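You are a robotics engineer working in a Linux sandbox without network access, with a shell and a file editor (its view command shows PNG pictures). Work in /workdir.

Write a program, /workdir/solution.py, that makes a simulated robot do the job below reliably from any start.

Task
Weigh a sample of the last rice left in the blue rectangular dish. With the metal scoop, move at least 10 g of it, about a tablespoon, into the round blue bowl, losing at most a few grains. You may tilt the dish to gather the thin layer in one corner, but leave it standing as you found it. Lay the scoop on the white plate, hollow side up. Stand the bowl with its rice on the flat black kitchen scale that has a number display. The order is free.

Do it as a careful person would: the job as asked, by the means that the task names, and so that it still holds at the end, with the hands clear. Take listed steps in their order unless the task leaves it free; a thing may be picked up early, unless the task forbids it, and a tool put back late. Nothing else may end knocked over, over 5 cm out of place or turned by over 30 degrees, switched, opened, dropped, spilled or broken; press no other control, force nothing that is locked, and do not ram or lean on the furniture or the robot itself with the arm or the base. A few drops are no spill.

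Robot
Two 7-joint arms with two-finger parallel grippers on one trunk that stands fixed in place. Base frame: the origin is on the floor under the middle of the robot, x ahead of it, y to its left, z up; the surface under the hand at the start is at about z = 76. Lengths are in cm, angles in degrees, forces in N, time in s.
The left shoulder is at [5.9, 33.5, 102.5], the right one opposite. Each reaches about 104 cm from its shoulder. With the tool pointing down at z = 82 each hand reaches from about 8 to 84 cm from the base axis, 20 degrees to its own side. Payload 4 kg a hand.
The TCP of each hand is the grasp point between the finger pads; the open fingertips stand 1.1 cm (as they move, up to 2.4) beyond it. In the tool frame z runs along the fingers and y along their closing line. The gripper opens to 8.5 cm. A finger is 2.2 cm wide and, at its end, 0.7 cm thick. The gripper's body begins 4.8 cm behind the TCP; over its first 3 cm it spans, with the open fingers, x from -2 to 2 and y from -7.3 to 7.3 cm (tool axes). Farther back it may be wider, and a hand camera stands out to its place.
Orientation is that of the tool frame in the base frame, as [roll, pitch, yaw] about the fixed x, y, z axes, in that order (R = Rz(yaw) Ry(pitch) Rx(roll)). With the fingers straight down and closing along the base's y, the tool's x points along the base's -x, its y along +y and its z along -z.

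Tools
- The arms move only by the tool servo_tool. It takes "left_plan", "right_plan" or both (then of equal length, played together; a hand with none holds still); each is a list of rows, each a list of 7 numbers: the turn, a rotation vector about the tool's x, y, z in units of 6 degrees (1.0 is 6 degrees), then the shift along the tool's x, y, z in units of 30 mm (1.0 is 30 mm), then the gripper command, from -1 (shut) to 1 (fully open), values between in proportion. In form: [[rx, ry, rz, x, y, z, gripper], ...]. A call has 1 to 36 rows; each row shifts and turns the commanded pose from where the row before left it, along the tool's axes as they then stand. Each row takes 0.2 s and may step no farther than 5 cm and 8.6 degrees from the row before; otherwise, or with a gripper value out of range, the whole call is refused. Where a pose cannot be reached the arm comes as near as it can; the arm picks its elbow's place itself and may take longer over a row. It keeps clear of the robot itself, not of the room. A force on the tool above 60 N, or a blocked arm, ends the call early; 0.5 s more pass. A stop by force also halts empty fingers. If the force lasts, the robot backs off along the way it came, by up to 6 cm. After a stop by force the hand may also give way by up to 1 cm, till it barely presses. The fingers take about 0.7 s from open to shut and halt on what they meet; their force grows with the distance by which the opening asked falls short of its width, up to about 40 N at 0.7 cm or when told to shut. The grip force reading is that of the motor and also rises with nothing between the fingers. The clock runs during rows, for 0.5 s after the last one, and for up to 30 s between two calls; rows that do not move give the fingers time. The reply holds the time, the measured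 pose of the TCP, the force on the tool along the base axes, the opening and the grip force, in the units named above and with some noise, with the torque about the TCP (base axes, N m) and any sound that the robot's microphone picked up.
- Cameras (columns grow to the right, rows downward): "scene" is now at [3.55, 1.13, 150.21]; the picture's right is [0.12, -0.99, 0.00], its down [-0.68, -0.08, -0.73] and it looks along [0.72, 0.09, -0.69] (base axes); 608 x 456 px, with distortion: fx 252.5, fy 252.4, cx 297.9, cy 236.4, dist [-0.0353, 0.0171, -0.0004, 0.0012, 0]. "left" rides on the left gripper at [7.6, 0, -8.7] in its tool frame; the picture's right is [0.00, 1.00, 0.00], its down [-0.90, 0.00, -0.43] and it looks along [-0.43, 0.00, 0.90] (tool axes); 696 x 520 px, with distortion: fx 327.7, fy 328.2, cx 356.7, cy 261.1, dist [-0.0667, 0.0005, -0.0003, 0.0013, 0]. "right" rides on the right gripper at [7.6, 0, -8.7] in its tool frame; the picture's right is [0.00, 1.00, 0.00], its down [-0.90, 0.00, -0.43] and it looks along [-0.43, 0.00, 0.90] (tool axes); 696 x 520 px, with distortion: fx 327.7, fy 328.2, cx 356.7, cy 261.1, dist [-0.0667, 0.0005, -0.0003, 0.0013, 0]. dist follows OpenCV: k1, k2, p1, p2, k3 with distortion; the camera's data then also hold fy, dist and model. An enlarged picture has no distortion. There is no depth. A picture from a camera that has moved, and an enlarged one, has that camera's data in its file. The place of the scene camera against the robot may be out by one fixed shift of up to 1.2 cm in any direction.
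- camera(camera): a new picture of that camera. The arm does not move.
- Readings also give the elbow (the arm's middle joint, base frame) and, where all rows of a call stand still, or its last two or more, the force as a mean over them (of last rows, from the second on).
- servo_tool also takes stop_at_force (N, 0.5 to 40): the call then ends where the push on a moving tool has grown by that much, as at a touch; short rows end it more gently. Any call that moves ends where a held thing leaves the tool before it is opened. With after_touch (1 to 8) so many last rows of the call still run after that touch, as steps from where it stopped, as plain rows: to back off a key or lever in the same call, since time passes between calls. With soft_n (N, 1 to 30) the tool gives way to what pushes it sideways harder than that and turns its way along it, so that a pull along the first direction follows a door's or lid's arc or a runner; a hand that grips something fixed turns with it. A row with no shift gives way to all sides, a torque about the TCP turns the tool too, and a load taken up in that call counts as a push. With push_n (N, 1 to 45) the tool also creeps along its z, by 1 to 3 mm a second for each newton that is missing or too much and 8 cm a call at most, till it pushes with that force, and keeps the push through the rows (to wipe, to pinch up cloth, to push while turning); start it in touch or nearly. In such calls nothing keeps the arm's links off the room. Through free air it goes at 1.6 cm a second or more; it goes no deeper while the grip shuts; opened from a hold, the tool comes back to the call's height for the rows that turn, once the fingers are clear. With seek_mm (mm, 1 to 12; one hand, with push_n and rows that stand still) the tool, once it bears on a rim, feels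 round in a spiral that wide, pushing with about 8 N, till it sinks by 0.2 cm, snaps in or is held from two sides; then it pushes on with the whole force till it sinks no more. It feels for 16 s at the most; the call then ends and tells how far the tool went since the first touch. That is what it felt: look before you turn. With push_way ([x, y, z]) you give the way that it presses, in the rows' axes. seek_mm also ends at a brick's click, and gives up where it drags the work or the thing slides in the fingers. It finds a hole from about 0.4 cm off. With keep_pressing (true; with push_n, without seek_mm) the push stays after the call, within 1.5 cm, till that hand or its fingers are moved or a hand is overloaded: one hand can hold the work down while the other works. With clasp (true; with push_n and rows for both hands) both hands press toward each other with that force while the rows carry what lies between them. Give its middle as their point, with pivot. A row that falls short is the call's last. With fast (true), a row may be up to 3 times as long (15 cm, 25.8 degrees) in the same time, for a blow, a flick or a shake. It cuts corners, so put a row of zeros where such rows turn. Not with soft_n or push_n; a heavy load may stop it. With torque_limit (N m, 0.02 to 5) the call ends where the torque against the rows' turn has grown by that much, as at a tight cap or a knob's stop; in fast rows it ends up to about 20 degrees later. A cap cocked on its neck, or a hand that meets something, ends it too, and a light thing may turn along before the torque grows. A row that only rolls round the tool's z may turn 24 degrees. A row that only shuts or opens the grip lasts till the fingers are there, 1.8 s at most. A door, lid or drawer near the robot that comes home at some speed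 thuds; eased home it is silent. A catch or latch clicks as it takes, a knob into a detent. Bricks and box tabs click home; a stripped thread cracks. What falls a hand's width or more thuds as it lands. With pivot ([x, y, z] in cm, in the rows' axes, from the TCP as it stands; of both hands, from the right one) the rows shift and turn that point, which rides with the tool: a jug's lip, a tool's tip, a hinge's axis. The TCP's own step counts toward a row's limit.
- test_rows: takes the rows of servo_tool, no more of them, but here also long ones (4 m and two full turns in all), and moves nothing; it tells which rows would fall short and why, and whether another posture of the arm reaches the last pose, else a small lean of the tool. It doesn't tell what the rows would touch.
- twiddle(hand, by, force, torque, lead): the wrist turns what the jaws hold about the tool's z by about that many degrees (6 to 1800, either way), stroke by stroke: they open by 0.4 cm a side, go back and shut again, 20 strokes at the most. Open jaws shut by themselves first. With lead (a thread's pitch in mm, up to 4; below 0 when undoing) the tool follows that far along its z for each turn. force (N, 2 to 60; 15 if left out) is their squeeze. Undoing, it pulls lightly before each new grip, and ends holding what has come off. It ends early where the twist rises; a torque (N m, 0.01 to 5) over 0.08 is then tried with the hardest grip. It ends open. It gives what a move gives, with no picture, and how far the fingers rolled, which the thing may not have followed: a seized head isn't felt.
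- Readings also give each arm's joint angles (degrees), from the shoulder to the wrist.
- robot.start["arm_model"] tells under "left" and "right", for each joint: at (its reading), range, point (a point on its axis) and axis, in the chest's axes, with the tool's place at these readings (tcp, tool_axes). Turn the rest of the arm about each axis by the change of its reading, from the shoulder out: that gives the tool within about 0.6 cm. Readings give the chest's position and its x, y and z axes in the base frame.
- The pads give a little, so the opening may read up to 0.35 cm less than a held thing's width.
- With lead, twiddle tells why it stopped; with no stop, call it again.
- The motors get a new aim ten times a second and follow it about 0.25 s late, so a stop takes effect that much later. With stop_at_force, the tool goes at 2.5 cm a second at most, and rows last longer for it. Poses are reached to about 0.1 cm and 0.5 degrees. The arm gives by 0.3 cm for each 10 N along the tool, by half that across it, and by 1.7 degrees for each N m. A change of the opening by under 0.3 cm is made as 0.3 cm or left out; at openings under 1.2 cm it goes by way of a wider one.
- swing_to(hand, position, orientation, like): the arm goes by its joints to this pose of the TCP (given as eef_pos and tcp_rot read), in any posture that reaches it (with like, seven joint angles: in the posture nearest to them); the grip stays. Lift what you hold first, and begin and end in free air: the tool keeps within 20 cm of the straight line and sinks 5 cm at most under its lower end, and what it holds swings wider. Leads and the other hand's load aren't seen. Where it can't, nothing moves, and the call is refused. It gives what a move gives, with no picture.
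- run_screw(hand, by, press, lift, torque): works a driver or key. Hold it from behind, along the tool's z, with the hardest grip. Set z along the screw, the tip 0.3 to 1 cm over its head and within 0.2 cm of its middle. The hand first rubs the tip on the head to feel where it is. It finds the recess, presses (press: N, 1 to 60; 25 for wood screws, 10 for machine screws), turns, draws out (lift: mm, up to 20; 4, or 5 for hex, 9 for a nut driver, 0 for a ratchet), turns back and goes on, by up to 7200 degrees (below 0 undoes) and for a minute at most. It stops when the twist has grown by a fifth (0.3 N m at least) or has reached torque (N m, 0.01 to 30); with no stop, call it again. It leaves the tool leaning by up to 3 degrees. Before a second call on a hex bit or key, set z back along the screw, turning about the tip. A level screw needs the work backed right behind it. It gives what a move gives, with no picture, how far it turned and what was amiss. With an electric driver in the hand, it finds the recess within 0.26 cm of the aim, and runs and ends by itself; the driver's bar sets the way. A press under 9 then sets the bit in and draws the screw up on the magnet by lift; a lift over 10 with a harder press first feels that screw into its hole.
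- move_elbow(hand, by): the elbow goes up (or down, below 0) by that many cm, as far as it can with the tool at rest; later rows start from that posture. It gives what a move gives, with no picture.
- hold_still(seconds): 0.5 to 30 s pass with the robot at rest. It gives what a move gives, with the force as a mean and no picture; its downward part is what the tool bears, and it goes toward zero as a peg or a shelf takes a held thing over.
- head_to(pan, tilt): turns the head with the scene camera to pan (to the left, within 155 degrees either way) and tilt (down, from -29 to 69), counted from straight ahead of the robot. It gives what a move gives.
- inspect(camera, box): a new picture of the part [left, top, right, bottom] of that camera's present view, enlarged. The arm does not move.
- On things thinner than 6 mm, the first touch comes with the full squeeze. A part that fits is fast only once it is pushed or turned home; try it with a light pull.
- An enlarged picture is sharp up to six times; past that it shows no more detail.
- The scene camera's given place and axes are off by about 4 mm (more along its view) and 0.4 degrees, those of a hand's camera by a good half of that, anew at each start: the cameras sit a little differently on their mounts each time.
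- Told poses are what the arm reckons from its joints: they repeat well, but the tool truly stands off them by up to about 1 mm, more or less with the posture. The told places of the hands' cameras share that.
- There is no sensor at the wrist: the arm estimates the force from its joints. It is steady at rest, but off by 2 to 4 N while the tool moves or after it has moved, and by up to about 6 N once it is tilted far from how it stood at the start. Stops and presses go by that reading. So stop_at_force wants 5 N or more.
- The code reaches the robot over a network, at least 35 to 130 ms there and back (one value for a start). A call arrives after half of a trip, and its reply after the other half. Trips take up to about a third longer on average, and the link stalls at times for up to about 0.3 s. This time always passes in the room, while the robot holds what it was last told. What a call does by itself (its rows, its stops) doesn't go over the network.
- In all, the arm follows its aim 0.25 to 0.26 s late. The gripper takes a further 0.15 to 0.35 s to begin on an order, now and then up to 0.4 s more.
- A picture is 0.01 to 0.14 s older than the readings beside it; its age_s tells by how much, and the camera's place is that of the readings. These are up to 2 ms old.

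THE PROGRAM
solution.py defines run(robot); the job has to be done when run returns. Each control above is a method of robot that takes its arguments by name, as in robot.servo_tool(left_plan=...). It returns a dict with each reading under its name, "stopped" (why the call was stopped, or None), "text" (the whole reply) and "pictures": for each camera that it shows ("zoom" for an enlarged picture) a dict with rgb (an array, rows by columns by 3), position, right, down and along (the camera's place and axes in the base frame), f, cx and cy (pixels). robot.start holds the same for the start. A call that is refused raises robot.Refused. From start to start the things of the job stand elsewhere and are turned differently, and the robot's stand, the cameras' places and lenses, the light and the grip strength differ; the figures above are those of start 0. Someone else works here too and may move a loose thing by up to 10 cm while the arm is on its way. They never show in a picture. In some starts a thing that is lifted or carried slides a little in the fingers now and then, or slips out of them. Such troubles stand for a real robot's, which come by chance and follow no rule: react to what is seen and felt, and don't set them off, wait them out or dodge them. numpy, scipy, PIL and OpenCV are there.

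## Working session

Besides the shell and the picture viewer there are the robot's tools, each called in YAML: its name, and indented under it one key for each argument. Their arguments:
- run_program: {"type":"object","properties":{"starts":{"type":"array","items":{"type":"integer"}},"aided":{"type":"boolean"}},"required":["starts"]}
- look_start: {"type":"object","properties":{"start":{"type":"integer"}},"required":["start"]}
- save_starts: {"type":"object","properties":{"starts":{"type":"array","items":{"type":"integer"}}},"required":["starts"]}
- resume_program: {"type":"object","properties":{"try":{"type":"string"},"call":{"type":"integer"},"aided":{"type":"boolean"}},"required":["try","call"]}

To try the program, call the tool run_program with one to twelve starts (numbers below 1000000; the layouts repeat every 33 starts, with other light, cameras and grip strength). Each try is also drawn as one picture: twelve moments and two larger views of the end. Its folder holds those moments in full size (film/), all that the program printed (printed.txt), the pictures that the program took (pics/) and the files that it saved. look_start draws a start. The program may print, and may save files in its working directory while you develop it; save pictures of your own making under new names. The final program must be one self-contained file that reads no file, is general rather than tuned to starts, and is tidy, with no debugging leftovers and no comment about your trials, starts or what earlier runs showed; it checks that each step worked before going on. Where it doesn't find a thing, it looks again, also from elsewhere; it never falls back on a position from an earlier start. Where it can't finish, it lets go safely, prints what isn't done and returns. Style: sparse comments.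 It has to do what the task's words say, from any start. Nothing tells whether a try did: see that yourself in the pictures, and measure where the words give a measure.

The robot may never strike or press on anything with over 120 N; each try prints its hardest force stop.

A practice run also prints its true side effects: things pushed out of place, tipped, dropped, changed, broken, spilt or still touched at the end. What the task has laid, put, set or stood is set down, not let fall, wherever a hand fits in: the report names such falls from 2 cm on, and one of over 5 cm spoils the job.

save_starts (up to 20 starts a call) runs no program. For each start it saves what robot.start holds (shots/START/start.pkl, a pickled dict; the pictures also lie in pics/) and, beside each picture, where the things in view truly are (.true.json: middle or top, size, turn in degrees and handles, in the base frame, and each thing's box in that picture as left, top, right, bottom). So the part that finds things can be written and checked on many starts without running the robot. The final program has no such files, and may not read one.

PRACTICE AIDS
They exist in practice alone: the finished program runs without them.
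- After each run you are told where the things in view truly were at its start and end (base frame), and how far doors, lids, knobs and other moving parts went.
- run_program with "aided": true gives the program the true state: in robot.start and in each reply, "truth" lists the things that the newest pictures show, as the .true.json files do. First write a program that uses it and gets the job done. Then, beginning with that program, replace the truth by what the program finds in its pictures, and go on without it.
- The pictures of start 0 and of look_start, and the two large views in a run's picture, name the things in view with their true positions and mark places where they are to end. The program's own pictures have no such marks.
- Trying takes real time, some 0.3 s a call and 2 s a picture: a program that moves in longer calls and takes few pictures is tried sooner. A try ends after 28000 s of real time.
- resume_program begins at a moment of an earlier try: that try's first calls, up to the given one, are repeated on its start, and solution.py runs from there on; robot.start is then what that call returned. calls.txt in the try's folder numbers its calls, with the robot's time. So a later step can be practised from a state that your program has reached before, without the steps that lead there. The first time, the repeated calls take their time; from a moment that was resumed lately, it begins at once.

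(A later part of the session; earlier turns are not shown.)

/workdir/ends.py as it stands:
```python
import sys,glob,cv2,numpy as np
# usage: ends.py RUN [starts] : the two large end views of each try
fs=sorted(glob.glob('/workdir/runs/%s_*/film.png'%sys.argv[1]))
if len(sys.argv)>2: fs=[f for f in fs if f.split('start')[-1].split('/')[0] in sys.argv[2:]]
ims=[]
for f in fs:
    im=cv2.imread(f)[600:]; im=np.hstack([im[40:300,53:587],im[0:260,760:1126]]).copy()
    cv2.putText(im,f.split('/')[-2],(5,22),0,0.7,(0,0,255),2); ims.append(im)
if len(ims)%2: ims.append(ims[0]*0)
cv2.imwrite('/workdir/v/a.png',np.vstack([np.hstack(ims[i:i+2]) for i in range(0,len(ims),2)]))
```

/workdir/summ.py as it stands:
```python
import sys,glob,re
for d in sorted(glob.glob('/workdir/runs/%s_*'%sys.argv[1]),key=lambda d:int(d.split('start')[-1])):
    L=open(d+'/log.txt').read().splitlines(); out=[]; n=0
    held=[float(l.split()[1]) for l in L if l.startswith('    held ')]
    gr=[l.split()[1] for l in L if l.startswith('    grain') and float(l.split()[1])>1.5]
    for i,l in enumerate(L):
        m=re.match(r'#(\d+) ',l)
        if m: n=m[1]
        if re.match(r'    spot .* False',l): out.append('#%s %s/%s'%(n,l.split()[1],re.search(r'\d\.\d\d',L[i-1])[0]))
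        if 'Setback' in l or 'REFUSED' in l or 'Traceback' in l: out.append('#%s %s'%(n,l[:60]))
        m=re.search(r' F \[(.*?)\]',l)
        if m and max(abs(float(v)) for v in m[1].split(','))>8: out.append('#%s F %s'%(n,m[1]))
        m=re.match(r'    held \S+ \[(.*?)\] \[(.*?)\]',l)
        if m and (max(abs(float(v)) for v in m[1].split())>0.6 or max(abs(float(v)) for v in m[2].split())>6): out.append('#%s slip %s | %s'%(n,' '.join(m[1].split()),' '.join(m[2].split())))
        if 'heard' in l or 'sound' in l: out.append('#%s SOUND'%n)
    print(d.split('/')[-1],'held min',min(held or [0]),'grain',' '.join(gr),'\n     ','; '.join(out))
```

run_program:
  starts: [235,268,301,248,281,258,261,265,263,236,262,249]
  aided: true

```text
start 235: the program ran to its end; ended at 172 s after 75 calls; force stops 0; side effects: none; picture: runs/029_start235/film.png
truly, at the start (base frame, cm): flour scoop middle [70.0, 17.0, 78.1], turned -180.0 degrees; oven dish middle [67.1, -4.4, 79.0], turned 82.0 degrees; cereal bowl middle [66.0, -31.7, 79.4], turned 9.0 degrees; side plate middle [74.1, 37.8, 77.0], turned 92.0 degrees; kitchen scale pan top [76.6, -51.0, 77.8], turned -90.0 degrees; kitchen scale tare button middle [66.2, -56.5, 77.9], slid to -0.0 (shut 0.0, open 0.2); induction plate heat dial middle [76.6, 71.1, 79.7], turned to 210.0 degrees (shut 210.0, open 0.0)
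truly, at the end (base frame, cm): flour scoop middle [71.4, 38.8, 78.9], turned 171.0 degrees; oven dish middle [67.1, -4.4, 79.0], turned 82.0 degrees; cereal bowl middle [76.9, -50.9, 81.2], turned 8.0 degrees; side plate middle [74.1, 37.8, 77.0], turned 92.0 degrees; kitchen scale pan top [76.6, -51.0, 77.8], turned -90.0 degrees; kitchen scale tare button middle [66.2, -56.5, 77.9], slid to -0.0 (shut 0.0, open 0.2); kitchen scale middle [74.8, -51.0, 76.9], turned -90.0 degrees; slow cooker heat dial middle [86.1, 31.0, 81.2], turned to 210.0 degrees (shut 210.0, open 0.0)
truly, parts that move: kitchen scale tare button slides from 0 (shut) to 2 (open) mm: -0 at the start, -0 to -0 on the way, -0 at the end; induction plate heat dial turns from 210 (shut) to 0 (open) degrees: 210 at the start, 210 to 210 on the way, 210 at the end; slow cooker heat dial turns from 210 (shut) to 0 (open) degrees: 210 at the start, 210 to 210 on the way, 210 at the end; sandwich press switch turns from -7 (shut) to 7 (open) degrees: -7 at the start, -7 to -7 on the way, -7 at the end; sandwich press plate turns from 0 (shut) to 100 (open) degrees: -0 at the start, -0 to -0 on the way, -0 at the end

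start 268: the program ran to its end; ended at 165 s after 76 calls; force stops 0; side effects: none; picture: runs/029_start268/film.png
truly, at the start (base frame, cm): flour scoop middle [70.0, 17.0, 78.1], turned -180.0 degrees; oven dish middle [67.1, -4.4, 79.0], turned 82.0 degrees; cereal bowl middle [66.0, -31.7, 79.4], turned 9.0 degrees; side plate middle [74.1, 37.8, 77.0], turned 92.0 degrees; sandwich press switch middle [80.7, -28.0, 78.8], turned to -7.0 degrees (shut -7.0, open 7.0); induction plate heat dial middle [76.6, 71.1, 79.7], turned to 210.0 degrees (shut 210.0, open 0.0); kitchen scale tare button middle [66.2, -56.5, 77.9], slid to -0.0 (shut 0.0, open 0.2); kitchen scale middle [74.8, -51.0, 76.9], turned -90.0 degrees
truly, at the end (base frame, cm): flour scoop middle [71.1, 38.6, 78.9], turned 178.0 degrees; oven dish middle [67.1, -4.4, 79.0], turned 82.0 degrees; cereal bowl middle [77.1, -51.1, 81.2], turned 11.0 degrees; side plate middle [73.9, 38.0, 77.0], turned 90.0 degrees; kitchen scale pan top [76.6, -51.0, 77.8], turned -90.0 degrees; kitchen scale tare button middle [66.2, -56.5, 77.9], slid to -0.0 (shut 0.0, open 0.2); kitchen scale middle [74.8, -51.0, 76.9], turned -90.0 degrees; slow cooker heat dial middle [86.1, 31.0, 81.2], turned to 210.0 degrees (shut 210.0, open 0.0)
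truly, parts that move: sandwich press switch turns from -7 (shut) to 7 (open) degrees: -7 at the start, -7 to -7 on the way, -7 at the end; induction plate heat dial turns from 210 (shut) to 0 (open) degrees: 210 at the start, 210 to 210 on the way, 210 at the end; kitchen scale tare button slides from 0 (shut) to 2 (open) mm: -0 at the start, -0 to -0 on the way, -0 at the end; slow cooker heat dial turns from 210 (shut) to 0 (open) degrees: 210 at the start, 210 to 210 on the way, 210 at the end; sandwich press plate turns from 0 (shut) to 100 (open) degrees: -0 at the start, -0 to -0 on the way, -0 at the end

start 301: the program ran to its end; ended at 161 s after 70 calls; force stops 0; side effects: none; picture: runs/029_start301/film.png
truly, at the start (base frame, cm): flour scoop middle [70.0, 17.0, 78.1], turned -180.0 degrees; oven dish middle [67.1, -4.4, 79.0], turned 82.0 degrees; cereal bowl middle [66.0, -31.7, 79.4], turned 9.0 degrees; side plate middle [74.1, 37.8, 77.0], turned 92.0 degrees; kitchen scale pan top [76.6, -51.0, 77.8], turned -90.0 degrees; kitchen scale tare button middle [66.2, -56.5, 77.9], slid to -0.0 (shut 0.0, open 0.2); sandwich press switch middle [80.7, -28.0, 78.8], turned to -7.0 degrees (shut -7.0, open 7.0); kitchen scale middle [74.8, -51.0, 76.9], turned -90.0 degrees; induction plate heat dial middle [76.6, 71.1, 79.7], turned to 210.0 degrees (shut 210.0, open 0.0); sandwich press plate middle [92.1, -17.0, 85.3], turned to -0.0 degrees (shut 0.0, open 100.0)
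truly, at the end (base frame, cm): flour scoop middle [71.9, 38.7, 78.9], turned 168.0 degrees; oven dish middle [67.1, -4.4, 79.0], turned 82.0 degrees; cereal bowl middle [76.9, -51.2, 81.2], turned 10.0 degrees; side plate middle [74.1, 37.8, 77.0], turned 92.0 degrees; kitchen scale pan top [76.6, -51.0, 77.8], turned -90.0 degrees; kitchen scale tare button middle [66.2, -56.5, 77.9], slid to -0.0 (shut 0.0, open 0.2); kitchen scale middle [74.8, -51.0, 76.9], turned -90.0 degrees; slow cooker heat dial middle [86.1, 31.0, 81.2], turned to 210.0 degrees (shut 210.0, open 0.0)
truly, parts that move: kitchen scale tare button slides from 0 (shut) to 2 (open) mm: -0 at the start, -0 to -0 on the way, -0 at the end; sandwich press switch turns from -7 (shut) to 7 (open) degrees: -7 at the start, -7 to -7 on the way, -7 at the end; induction plate heat dial turns from 210 (shut) to 0 (open) degrees: 210 at the start, 210 to 210 on the way, 210 at the end; sandwich press plate turns from 0 (shut) to 100 (open) degrees: -0 at the start, -0 to -0 on the way, -0 at the end; slow cooker heat dial turns from 210 (shut) to 0 (open) degrees: 210 at the start, 210 to 210 on the way, 210 at the end

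start 248: the program ran to its end; ended at 137 s after 70 calls; force stops 0; side effects: none; picture: runs/029_start248/film.png
truly, at the start (base frame, cm): flour scoop middle [66.5, 24.2, 78.1], turned 175.0 degrees; oven dish middle [61.0, -1.2, 79.0], turned 95.0 degrees; cereal bowl middle [65.5, -26.5, 79.4], turned 173.0 degrees; side plate middle [66.2, 45.2, 77.0], turned -18.0 degrees; kitchen scale pan top [71.6, -46.0, 77.8], turned -90.0 degrees; sandwich press switch middle [75.7, -23.0, 78.8], turned to -7.0 degrees (shut -7.0, open 7.0); kitchen scale tare button middle [61.2, -51.5, 77.9], slid to -0.0 (shut 0.0, open 0.2); kitchen scale middle [69.8, -46.0, 76.9], turned -90.0 degrees; slow cooker heat dial middle [81.1, 36.0, 81.2], turned to 210.0 degrees (shut 210.0, open 0.0); sandwich press plate middle [87.1, -12.0, 85.3], turned to -0.0 degrees (shut 0.0, open 100.0)
truly, at the end (base frame, cm): flour scoop middle [63.8, 46.8, 78.9], turned 160.0 degrees; oven dish middle [61.0, -1.2, 79.0], turned 95.0 degrees; cereal bowl middle [71.7, -46.1, 81.2], turned 171.0 degrees; side plate middle [66.2, 45.2, 77.0], turned -18.0 degrees; kitchen scale pan top [71.6, -46.0, 77.8], turned -90.0 degrees; kitchen scale tare button middle [61.2, -51.5, 77.9], slid to -0.0 (shut 0.0, open 0.2); kitchen scale middle [69.8, -46.0, 76.9], turned -90.0 degrees; slow cooker heat dial middle [81.1, 36.0, 81.2], turned to 210.0 degrees (shut 210.0, open 0.0); induction plate heat dial middle [71.6, 76.1, 79.7], turned to 210.0 degrees (shut 210.0, open 0.0); rice tub middle [89.8, -46.0, 82.0], turned -90.0 degrees
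truly, parts that move: sandwich press switch turns from -7 (shut) to 7 (open) degrees: -7 at the start, -7 to -7 on the way, -7 at the end; kitchen scale tare button slides from 0 (shut) to 2 (open) mm: -0 at the start, -0 to -0 on the way, -0 at the end; slow cooker heat dial turns from 210 (shut) to 0 (open) degrees: 210 at the start, 210 to 210 on the way, 210 at the end; sandwich press plate turns from 0 (shut) to 100 (open) degrees: -0 at the start, -0 to -0 on the way, -0 at the end; induction plate heat dial turns from 210 (shut) to 0 (open) degrees: 210 at the start, 210 to 210 on the way, 210 at the end

start 281: the program ran to its end; ended at 201 s after 92 calls; force stops 0; side effects: none; picture: runs/029_start281/film.png
truly, at the start (base frame, cm): flour scoop middle [66.5, 24.2, 78.1], turned 175.0 degrees; oven dish middle [61.0, -1.2, 79.0], turned 95.0 degrees; cereal bowl middle [65.5, -26.5, 79.4], turned 173.0 degrees; side plate middle [66.2, 45.2, 77.0], turned -18.0 degrees; kitchen scale pan top [71.6, -46.0, 77.8], turned -90.0 degrees; sandwich press switch middle [75.7, -23.0, 78.8], turned to -7.0 degrees (shut -7.0, open 7.0); induction plate heat dial middle [71.6, 76.1, 79.7], turned to 210.0 degrees (shut 210.0, open 0.0); kitchen scale tare button middle [61.2, -51.5, 77.9], slid to -0.0 (shut 0.0, open 0.2); kitchen scale middle [69.8, -46.0, 76.9], turned -90.0 degrees; sandwich press plate middle [87.1, -12.0, 85.3], turned to -0.0 degrees (shut 0.0, open 100.0)
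truly, at the end (base frame, cm): flour scoop middle [63.8, 46.6, 78.9], turned 169.0 degrees; oven dish middle [61.0, -1.2, 79.0], turned 95.0 degrees; cereal bowl middle [71.8, -46.1, 81.2], turned 175.0 degrees; side plate middle [66.0, 45.4, 77.0], turned -20.0 degrees; kitchen scale pan top [71.6, -46.0, 77.8], turned -90.0 degrees; kitchen scale tare button middle [61.2, -51.5, 77.9], slid to -0.0 (shut 0.0, open 0.2); kitchen scale middle [69.8, -46.0, 76.9], turned -90.0 degrees; slow cooker heat dial middle [81.1, 36.0, 81.2], turned to 210.0 degrees (shut 210.0, open 0.0); induction plate heat dial middle [71.6, 76.1, 79.7], turned to 210.0 degrees (shut 210.0, open 0.0); rice tub middle [89.8, -46.0, 82.0], turned -90.0 degrees
truly, parts that move: sandwich press switch turns from -7 (shut) to 7 (open) degrees: -7 at the start, -7 to -7 on the way, -7 at the end; induction plate heat dial turns from 210 (shut) to 0 (open) degrees: 210 at the start, 210 to 210 on the way, 210 at the end; kitchen scale tare button slides from 0 (shut) to 2 (open) mm: -0 at the start, -0 to -0 on the way, -0 at the end; sandwich press plate turns from 0 (shut) to 100 (open) degrees: -0 at the start, -0 to -0 on the way, -0 at the end; slow cooker heat dial turns from 210 (shut) to 0 (open) degrees: 210 at the start, 210 to 210 on the way, 210 at the end
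Setback: a move was stopped (stopped in row 5 (left hand): the held thing left the tool; the commanded pose is now the measured one).

start 258: the program ran to its end; ended at 135 s after 72 calls; force stops 0; side effects: none; picture: runs/029_start258/film.png
truly, at the start (base frame, cm): flour scoop middle [65.0, 22.0, 78.1], turned -180.0 degrees; oven dish middle [64.0, 2.0, 79.0], turned 90.0 degrees; cereal bowl middle [65.1, -27.4, 79.4], turned -91.0 degrees; side plate middle [65.8, 44.8, 77.0], turned 128.0 degrees; sandwich press switch middle [75.7, -23.0, 78.8], turned to -7.0 degrees (shut -7.0, open 7.0); kitchen scale tare button middle [61.2, -51.5, 77.9], slid to -0.0 (shut 0.0, open 0.2); kitchen scale middle [69.8, -46.0, 76.9], turned -90.0 degrees; slow cooker heat dial middle [81.1, 36.0, 81.2], turned to 210.0 degrees (shut 210.0, open 0.0); sandwich press plate middle [87.1, -12.0, 85.3], turned to -0.0 degrees (shut 0.0, open 100.0)
truly, at the end (base frame, cm): flour scoop middle [63.8, 46.7, 78.9], turned 149.0 degrees; oven dish middle [64.0, 1.8, 79.0], turned 90.0 degrees; cereal bowl middle [71.8, -46.1, 81.2], turned -91.0 degrees; side plate middle [65.8, 44.8, 77.0], turned 128.0 degrees; kitchen scale pan top [71.6, -46.0, 77.8], turned -90.0 degrees; kitchen scale tare button middle [61.2, -51.5, 77.9], slid to -0.0 (shut 0.0, open 0.2); kitchen scale middle [69.8, -46.0, 76.9], turned -90.0 degrees; slow cooker heat dial middle [81.1, 36.0, 81.2], turned to 210.0 degrees (shut 210.0, open 0.0); induction plate heat dial middle [71.6, 76.1, 79.7], turned to 210.0 degrees (shut 210.0, open 0.0); rice tub middle [89.8, -46.0, 82.0], turned -90.0 degrees
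truly, parts that move: sandwich press switch turns from -7 (shut) to 7 (open) degrees: -7 at the start, -7 to -7 on the way, -7 at the end; kitchen scale tare button slides from 0 (shut) to 2 (open) mm: -0 at the start, -0 to -0 on the way, -0 at the end; slow cooker heat dial turns from 210 (shut) to 0 (open) degrees: 210 at the start, 210 to 210 on the way, 210 at the end; sandwich press plate turns from 0 (shut) to 100 (open) degrees: -0 at the start, -0 to -0 on the way, -0 at the end; induction plate heat dial turns from 210 (shut) to 0 (open) degrees: 210 at the start, 210 to 210 on the way, 210 at the end

start 261: the program ran to its end; ended at 123 s after 65 calls; force stops 0; side effects: none; picture: runs/029_start261/film.png
truly, at the start (base frame, cm): flour scoop middle [65.8, 26.4, 78.1], turned 172.0 degrees; oven dish middle [64.0, 2.0, 79.0], turned 90.0 degrees; cereal bowl middle [62.9, -22.9, 79.4], turned 88.0 degrees; side plate middle [70.3, 46.1, 77.0], turned 177.0 degrees; sandwich press switch middle [75.7, -23.0, 78.8], turned to -7.0 degrees (shut -7.0, open 7.0); kitchen scale tare button middle [61.2, -51.5, 77.9], slid to -0.0 (shut 0.0, open 0.2); slow cooker heat dial middle [81.1, 36.0, 81.2], turned to 210.0 degrees (shut 210.0, open 0.0); kitchen scale middle [69.8, -46.0, 76.9], turned -90.0 degrees
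truly, at the end (base frame, cm): flour scoop middle [67.5, 48.2, 78.9], turned 152.0 degrees; oven dish middle [64.0, 2.0, 79.0], turned 90.0 degrees; cereal bowl middle [71.6, -46.1, 81.2], turned 87.0 degrees; side plate middle [69.9, 46.7, 77.0], turned 169.0 degrees; kitchen scale pan top [71.6, -46.0, 77.8], turned -90.0 degrees; kitchen scale tare button middle [61.2, -51.5, 77.9], slid to -0.0 (shut 0.0, open 0.2); kitchen scale middle [69.8, -46.0, 76.9], turned -90.0 degrees; slow cooker heat dial middle [81.1, 36.0, 81.2], turned to 210.0 degrees (shut 210.0, open 0.0); induction plate heat dial middle [71.6, 76.1, 79.7], turned to 210.0 degrees (shut 210.0, open 0.0); rice tub middle [89.8, -46.0, 82.0], turned -90.0 degrees
truly, parts that move: sandwich press switch turns from -7 (shut) to 7 (open) degrees: -7 at the start, -7 to -7 on the way, -7 at the end; kitchen scale tare button slides from 0 (shut) to 2 (open) mm: -0 at the start, -0 to -0 on the way, -0 at the end; slow cooker heat dial turns from 210 (shut) to 0 (open) degrees: 210 at the start, 210 to 210 on the way, 210 at the end; sandwich press plate turns from 0 (shut) to 100 (open) degrees: -0 at the start, -0 to -0 on the way, -0 at the end; induction plate heat dial turns from 210 (shut) to 0 (open) degrees: 210 at the start, 210 to 210 on the way, 210 at the end

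start 265: the program ran to its end; ended at 181 s after 87 calls; force stops 0; side effects: none; picture: runs/029_start265/film.png
truly, at the start (base frame, cm): flour scoop middle [65.0, 30.8, 78.1], turned 2.0 degrees; oven dish middle [59.0, 12.0, 79.0], turned 90.0 degrees; cereal bowl middle [53.8, -12.1, 79.4], turned 1.0 degrees; side plate middle [60.5, 54.4, 77.0], turned -17.0 degrees; kitchen scale pan top [66.6, -36.0, 77.8], turned -90.0 degrees; sandwich press switch middle [70.7, -13.0, 78.8], turned to -7.0 degrees (shut -7.0, open 7.0); kitchen scale tare button middle [56.2, -41.5, 77.9], slid to -0.0 (shut 0.0, open 0.2); kitchen scale middle [64.8, -36.0, 76.9], turned -90.0 degrees; slow cooker heat dial middle [76.1, 46.0, 81.2], turned to 210.0 degrees (shut 210.0, open 0.0); sandwich press plate middle [82.1, -2.0, 85.3], turned to -0.0 degrees (shut 0.0, open 100.0)
truly, at the end (base frame, cm): flour scoop middle [58.1, 55.8, 78.9], turned 161.0 degrees; oven dish middle [59.0, 12.0, 79.0], turned 90.0 degrees; cereal bowl middle [66.8, -36.1, 81.2], turned 1.0 degrees; side plate middle [60.5, 54.4, 77.0], turned -17.0 degrees; kitchen scale pan top [66.6, -36.0, 77.8], turned -90.0 degrees; kitchen scale tare button middle [56.2, -41.5, 77.9], slid to -0.0 (shut 0.0, open 0.2); kitchen scale middle [64.8, -36.0, 76.9], turned -90.0 degrees; rice tub middle [84.8, -36.0, 82.0], turned -90.0 degrees; slow cooker heat dial middle [76.1, 46.0, 81.2], turned to 210.0 degrees (shut 210.0, open 0.0); induction plate heat dial middle [66.7, 86.0, 79.7], turned to 210.0 degrees (shut 210.0, open 0.0); sandwich press switch middle [70.7, -13.0, 78.8], turned to -7.0 degrees (shut -7.0, open 7.0); slow cooker lid middle [89.1, 46.0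, 96.5], turned -90.0 degrees
truly, parts that move: sandwich press switch turns from -7 (shut) to 7 (open) degrees: -7 at the start, -7 to -7 on the way, -7 at the end; kitchen scale tare button slides from 0 (shut) to 2 (open) mm: -0 at the start, -0 to -0 on the way, -0 at the end; slow cooker heat dial turns from 210 (shut) to 0 (open) degrees: 210 at the start, 210 to 210 on the way, 210 at the end; sandwich press plate turns from 0 (shut) to 100 (open) degrees: -0 at the start, -0 to -0 on the way, -0 at the end; induction plate heat dial turns from 210 (shut) to 0 (open) degrees: 210 at the start, 210 to 210 on the way, 210 at the end

start 263: the program ran to its end; ended at 135 s after 76 calls; force stops 0; side effects: none; picture: runs/029_start263/film.png
truly, at the start (base frame, cm): flour scoop middle [59.1, 22.1, 78.1], turned 11.0 degrees; oven dish middle [59.0, 2.0, 79.0], turned 90.0 degrees; cereal bowl middle [62.0, -19.7, 79.4], turned 0.0 degrees; side plate middle [59.1, 52.7, 77.0], turned -125.0 degrees; kitchen scale pan top [66.6, -46.0, 77.8], turned -90.0 degrees; sandwich press plate middle [82.1, -12.0, 85.3], turned to -0.0 degrees (shut 0.0, open 100.0); kitchen scale middle [64.8, -46.0, 76.9], turned -90.0 degrees; sandwich press middle [84.4, -12.0, 79.4], turned -90.0 degrees; kitchen scale tare button middle [56.2, -51.5, 77.9], slid to -0.0 (shut 0.0, open 0.2)
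truly, at the end (base frame, cm): flour scoop middle [56.5, 54.2, 78.8], turned 160.0 degrees; oven dish middle [59.0, 2.0, 79.0], turned 90.0 degrees; cereal bowl middle [66.9, -46.1, 81.2], turned 4.0 degrees; side plate middle [59.1, 52.7, 77.0], turned -125.0 degrees; kitchen scale pan top [66.6, -46.0, 77.8], turned -90.0 degrees; kitchen scale tare button middle [56.2, -51.5, 77.9], slid to -0.0 (shut 0.0, open 0.2); kitchen scale middle [64.8, -46.0, 76.9], turned -90.0 degrees; induction plate heat dial middle [66.7, 76.0, 79.7], turned to 210.0 degrees (shut 210.0, open 0.0); rice tub middle [84.8, -46.0, 82.0], turned -90.0 degrees; sandwich press switch middle [70.7, -23.0, 78.8], turned to -7.0 degrees (shut -7.0, open 7.0)
truly, parts that move: sandwich press plate turns from 0 (shut) to 100 (open) degrees: -0 at the start, -0 to -0 on the way, -0 at the end; kitchen scale tare button slides from 0 (shut) to 2 (open) mm: -0 at the start, -0 to -0 on the way, -0 at the end; slow cooker heat dial turns from 210 (shut) to 0 (open) degrees: 210 at the start, 210 to 210 on the way, 210 at the end; sandwich press switch turns from -7 (shut) to 7 (open) degrees: -7 at the start, -7 to -7 on the way, -7 at the end; induction plate heat dial turns from 210 (shut) to 0 (open) degrees: 210 at the start, 210 to 210 on the way, 210 at the end

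start 236: the program ran to its end; ended at 143 s after 76 calls; force stops 0; side effects: none; picture: runs/029_start236/film.png
truly, at the start (base frame, cm): flour scoop middle [63.8, 29.3, 78.1], turned 25.0 degrees; oven dish middle [59.0, 7.0, 79.0], turned 90.0 degrees; cereal bowl middle [61.8, -22.2, 79.4], turned -175.0 degrees; side plate middle [60.2, 56.0, 77.0], turned 50.0 degrees; kitchen scale pan top [66.6, -41.0, 77.8], turned -90.0 degrees; kitchen scale tare button middle [56.2, -46.5, 77.9], slid to -0.0 (shut 0.0, open 0.2); kitchen scale middle [64.8, -41.0, 76.9], turned -90.0 degrees; slow cooker heat dial middle [76.1, 41.0, 81.2], turned to 210.0 degrees (shut 210.0, open 0.0); sandwich press plate middle [82.1, -7.0, 85.3], turned to -0.0 degrees (shut 0.0, open 100.0); sandwich press middle [84.4, -7.0, 79.4], turned -90.0 degrees; rice tub middle [84.8, -41.0, 82.0], turned -90.0 degrees; slow cooker lid middle [89.1, 41.0, 96.5], turned -90.0 degrees
truly, at the end (base frame, cm): flour scoop middle [57.6, 57.5, 78.9], turned 159.0 degrees; oven dish middle [59.0, 7.0, 79.0], turned 90.0 degrees; cereal bowl middle [66.8, -41.0, 81.2], turned -175.0 degrees; side plate middle [60.2, 56.0, 77.0], turned 50.0 degrees; kitchen scale pan top [66.6, -41.0, 77.8], turned -90.0 degrees; kitchen scale tare button middle [56.2, -46.5, 77.9], slid to -0.0 (shut 0.0, open 0.2); kitchen scale middle [64.8, -41.0, 76.9], turned -90.0 degrees; rice tub middle [84.8, -41.0, 82.0], turned -90.0 degrees; induction plate heat dial middle [66.6, 81.1, 79.7], turned to 210.0 degrees (shut 210.0, open 0.0); sandwich press switch middle [70.7, -18.0, 78.8], turned to -7.0 degrees (shut -7.0, open 7.0); slow cooker heat dial middle [76.1,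 41.0, 81.2], turned to 210.0 degrees (shut 210.0, open 0.0)
truly, parts that move: kitchen scale tare button slides from 0 (shut) to 2 (open) mm: -0 at the start, -0 to -0 on the way, -0 at the end; slow cooker heat dial turns from 210 (shut) to 0 (open) degrees: 210 at the start, 210 to 210 on the way, 210 at the end; sandwich press plate turns from 0 (shut) to 100 (open) degrees: -0 at the start, -0 to -0 on the way, -0 at the end; sandwich press switch turns from -7 (shut) to 7 (open) degrees: -7 at the start, -7 to -7 on the way, -7 at the end; induction plate heat dial turns from 210 (shut) to 0 (open) degrees: 210 at the start, 210 to 210 on the way, 210 at the end

start 262: the program ran to its end; ended at 136 s after 76 calls; force stops 0; side effects: none; picture: runs/029_start262/film.png
truly, at the start (base frame, cm): flour scoop middle [61.3, 36.1, 78.1], turned 57.0 degrees; oven dish middle [59.0, 7.0, 79.0], turned 90.0 degrees; cereal bowl middle [53.6, -16.3, 79.4], turned -168.0 degrees; side plate middle [57.8, 59.8, 77.0], turned -1.0 degrees; kitchen scale pan top [66.6, -41.0, 77.8], turned -90.0 degrees; sandwich press switch middle [70.7, -18.0, 78.8], turned to -7.0 degrees (shut -7.0, open 7.0); sandwich press plate middle [82.1, -7.0, 85.3], turned to -0.0 degrees (shut 0.0, open 100.0); slow cooker heat dial middle [76.1, 41.0, 81.2], turned to 210.0 degrees (shut 210.0, open 0.0); kitchen scale middle [64.8, -41.0, 76.9], turned -90.0 degrees; sandwich press middle [84.4, -7.0, 79.4], turned -90.0 degrees; kitchen scale tare button middle [56.2, -46.5, 77.9], slid to -0.0 (shut 0.0, open 0.2); slow cooker lid middle [89.1, 41.0, 96.5], turned -90.0 degrees; slow cooker middle [89.1, 41.0, 85.0], turned -90.0 degrees
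truly, at the end (base frame, cm): flour scoop middle [55.2, 60.9, 78.9], turned 171.0 degrees; oven dish middle [59.0, 7.0, 79.0], turned 90.0 degrees; cereal bowl middle [66.6, -41.0, 81.2], turned -167.0 degrees; side plate middle [57.8, 59.8, 77.0], turned -1.0 degrees; kitchen scale pan top [66.6, -41.0, 77.8], turned -90.0 degrees; kitchen scale tare button middle [56.2, -46.5, 77.9], slid to -0.0 (shut 0.0, open 0.2); kitchen scale middle [64.8, -41.0, 76.9], turned -90.0 degrees; induction plate heat dial middle [66.6, 81.1, 79.7], turned to 210.0 degrees (shut 210.0, open 0.0); rice tub middle [84.8, -41.0, 82.0], turned -90.0 degrees; sandwich press switch middle [70.7, -18.0, 78.8], turned to -7.0 degrees (shut -7.0, open 7.0)
truly, parts that move: sandwich press switch turns from -7 (shut) to 7 (open) degrees: -7 at the start, -7 to -7 on the way, -7 at the end; sandwich press plate turns from 0 (shut) to 100 (open) degrees: -0 at the start, -0 to -0 on the way, -0 at the end; slow cooker heat dial turns from 210 (shut) to 0 (open) degrees: 210 at the start, 210 to 210 on the way, 210 at the end; kitchen scale tare button slides from 0 (shut) to 2 (open) mm: -0 at the start, -0 to -0 on the way, -0 at the end; induction plate heat dial turns from 210 (shut) to 0 (open) degrees: 210 at the start, 210 to 210 on the way, 210 at the end

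start 249: the program ran to its end; ended at 157 s after 77 calls; force stops 0; side effects: none; picture: runs/029_start249/film.png
truly, at the start (base frame, cm): flour scoop middle [62.0, 33.5, 78.1], turned -13.0 degrees; oven dish middle [59.0, 12.0, 79.0], turned 90.0 degrees; cereal bowl middle [55.7, -14.2, 79.4], turned 17.0 degrees; side plate middle [58.1, 54.9, 77.0], turned 60.0 degrees; kitchen scale pan top [66.6, -36.0, 77.8], turned -90.0 degrees; sandwich press switch middle [70.7, -13.0, 78.8], turned to -7.0 degrees (shut -7.0, open 7.0); kitchen scale middle [64.8, -36.0, 76.9], turned -90.0 degrees; kitchen scale tare button middle [56.2, -41.5, 77.9], slid to -0.0 (shut 0.0, open 0.2); sandwich press plate middle [82.1, -2.0, 85.3], turned to -0.0 degrees (shut 0.0, open 100.0); rice tub middle [84.8, -36.0, 82.0], turned -90.0 degrees; sandwich press middle [84.4, -2.0, 79.4], turned -90.0 degrees; slow cooker heat dial middle [76.1, 46.0, 81.2], turned to 210.0 degrees (shut 210.0, open 0.0)
truly, at the end (base frame, cm): flour scoop middle [55.4, 56.4, 78.9], turned 168.0 degrees; oven dish middle [59.0, 12.0, 79.0], turned 90.0 degrees; cereal bowl middle [66.9, -36.0, 81.2], turned 17.0 degrees; side plate middle [57.9, 55.2, 77.0], turned 57.0 degrees; kitchen scale pan top [66.6, -36.0, 77.8], turned -90.0 degrees; kitchen scale tare button middle [56.2, -41.5, 77.9], slid to -0.0 (shut 0.0, open 0.2); kitchen scale middle [64.8, -36.0, 76.9], turned -90.0 degrees; rice tub middle [84.8, -36.0, 82.0], turned -90.0 degrees; slow cooker heat dial middle [76.1, 46.0, 81.2], turned to 210.0 degrees (shut 210.0, open 0.0); induction plate heat dial middle [66.7, 86.0, 79.7], turned to 210.0 degrees (shut 210.0, open 0.0); sandwich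 press switch middle [70.7, -13.0, 78.8], turned to -7.0 degrees (shut -7.0, open 7.0)
truly, parts that move: sandwich press switch turns from -7 (shut) to 7 (open) degrees: -7 at the start, -7 to -7 on the way, -7 at the end; kitchen scale tare button slides from 0 (shut) to 2 (open) mm: -0 at the start, -0 to -0 on the way, -0 at the end; sandwich press plate turns from 0 (shut) to 100 (open) degrees: -0 at the start, -0 to -0 on the way, -0 at the end; slow cooker heat dial turns from 210 (shut) to 0 (open) degrees: 210 at the start, 210 to 210 on the way, 210 at the end; induction plate heat dial turns from 210 (shut) to 0 (open) degrees: 210 at the start, 210 to 210 on the way, 210 at the end
```

```bash
cd /workdir && python3 summ.py 029 2>&1 | tail -40; python3 ends.py 029; ls runs | tail -15
```

```text
029_start235 held min 0.75 grain 9.3 10.3 42.5 6.7 6.7 49.8 
      #17 slip -0.35 0.08 -0.32 | 5.6 11.2 0.4; #28 dish/0.53; #42 slip -0.29 0.17 0.04 | 0.8 7.9 -1.3
029_start236 held min 0.81 grain 7.6 8.0 29.7 7.0 7.0 44.0 
      
029_start248 held min 0.85 grain 7.0 6.3 36.4 8.3 7.7 45.3 
      #53 bowl/0.60; #58 bowl/0.59
029_start249 held min 0.84 grain 7.7 7.5 33.0 7.2 6.4 46.5 
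      
029_start258 held min 0.86 grain 11.0 10.6 41.4 9.9 9.8 54.7 
      #11 slip -0.37 0.21 -1.16 | -6.7 20.5 6.4
029_start261 held min 0.87 grain 8.1 8.6 41.0 8.7 8.4 47.8 
      
029_start262 held min 0.88 grain 8.5 8.7 41.9 8.0 8.3 50.9 
      
029_start263 held min 0.88 grain 9.3 9.4 42.9 8.4 8.0 54.2 
      
029_start265 held min 0.84 grain 8.7 9.0 33.5 9.4 9.4 48.1 
      
029_start268 held min 0.79 grain 8.8 8.9 36.2 9.6 9.6 53.1 
      #9 slip 0.13 -0.14 -0.4 | 7.7 -0.7 1.3; #44 dish/0.55; #50 slip 0.09 -0.02 0.15 | 10.9 -2.9 -1.6
029_start281 held min 0.8 grain 8.9 8.5 38.5 8.7 8.7 52.9 
      #10 Setback: a move was stopped (stopped in row 5 (left hand): t; #39 slip -0.44 0.1 0.01 | 14. -3.2 -0.3; #60 dish/0.39
029_start301 held min 0.67 grain 7.6 8.1 33.4 8.6 7.0 47.5 
      #43 plate/0.42; #48 plate/0.48
026_start232
027_start202
028_start228
029_start235
029_start236
029_start248
029_start249
029_start258
029_start261
029_start262
029_start263
029_start265
029_start268
029_start281
029_start301
```

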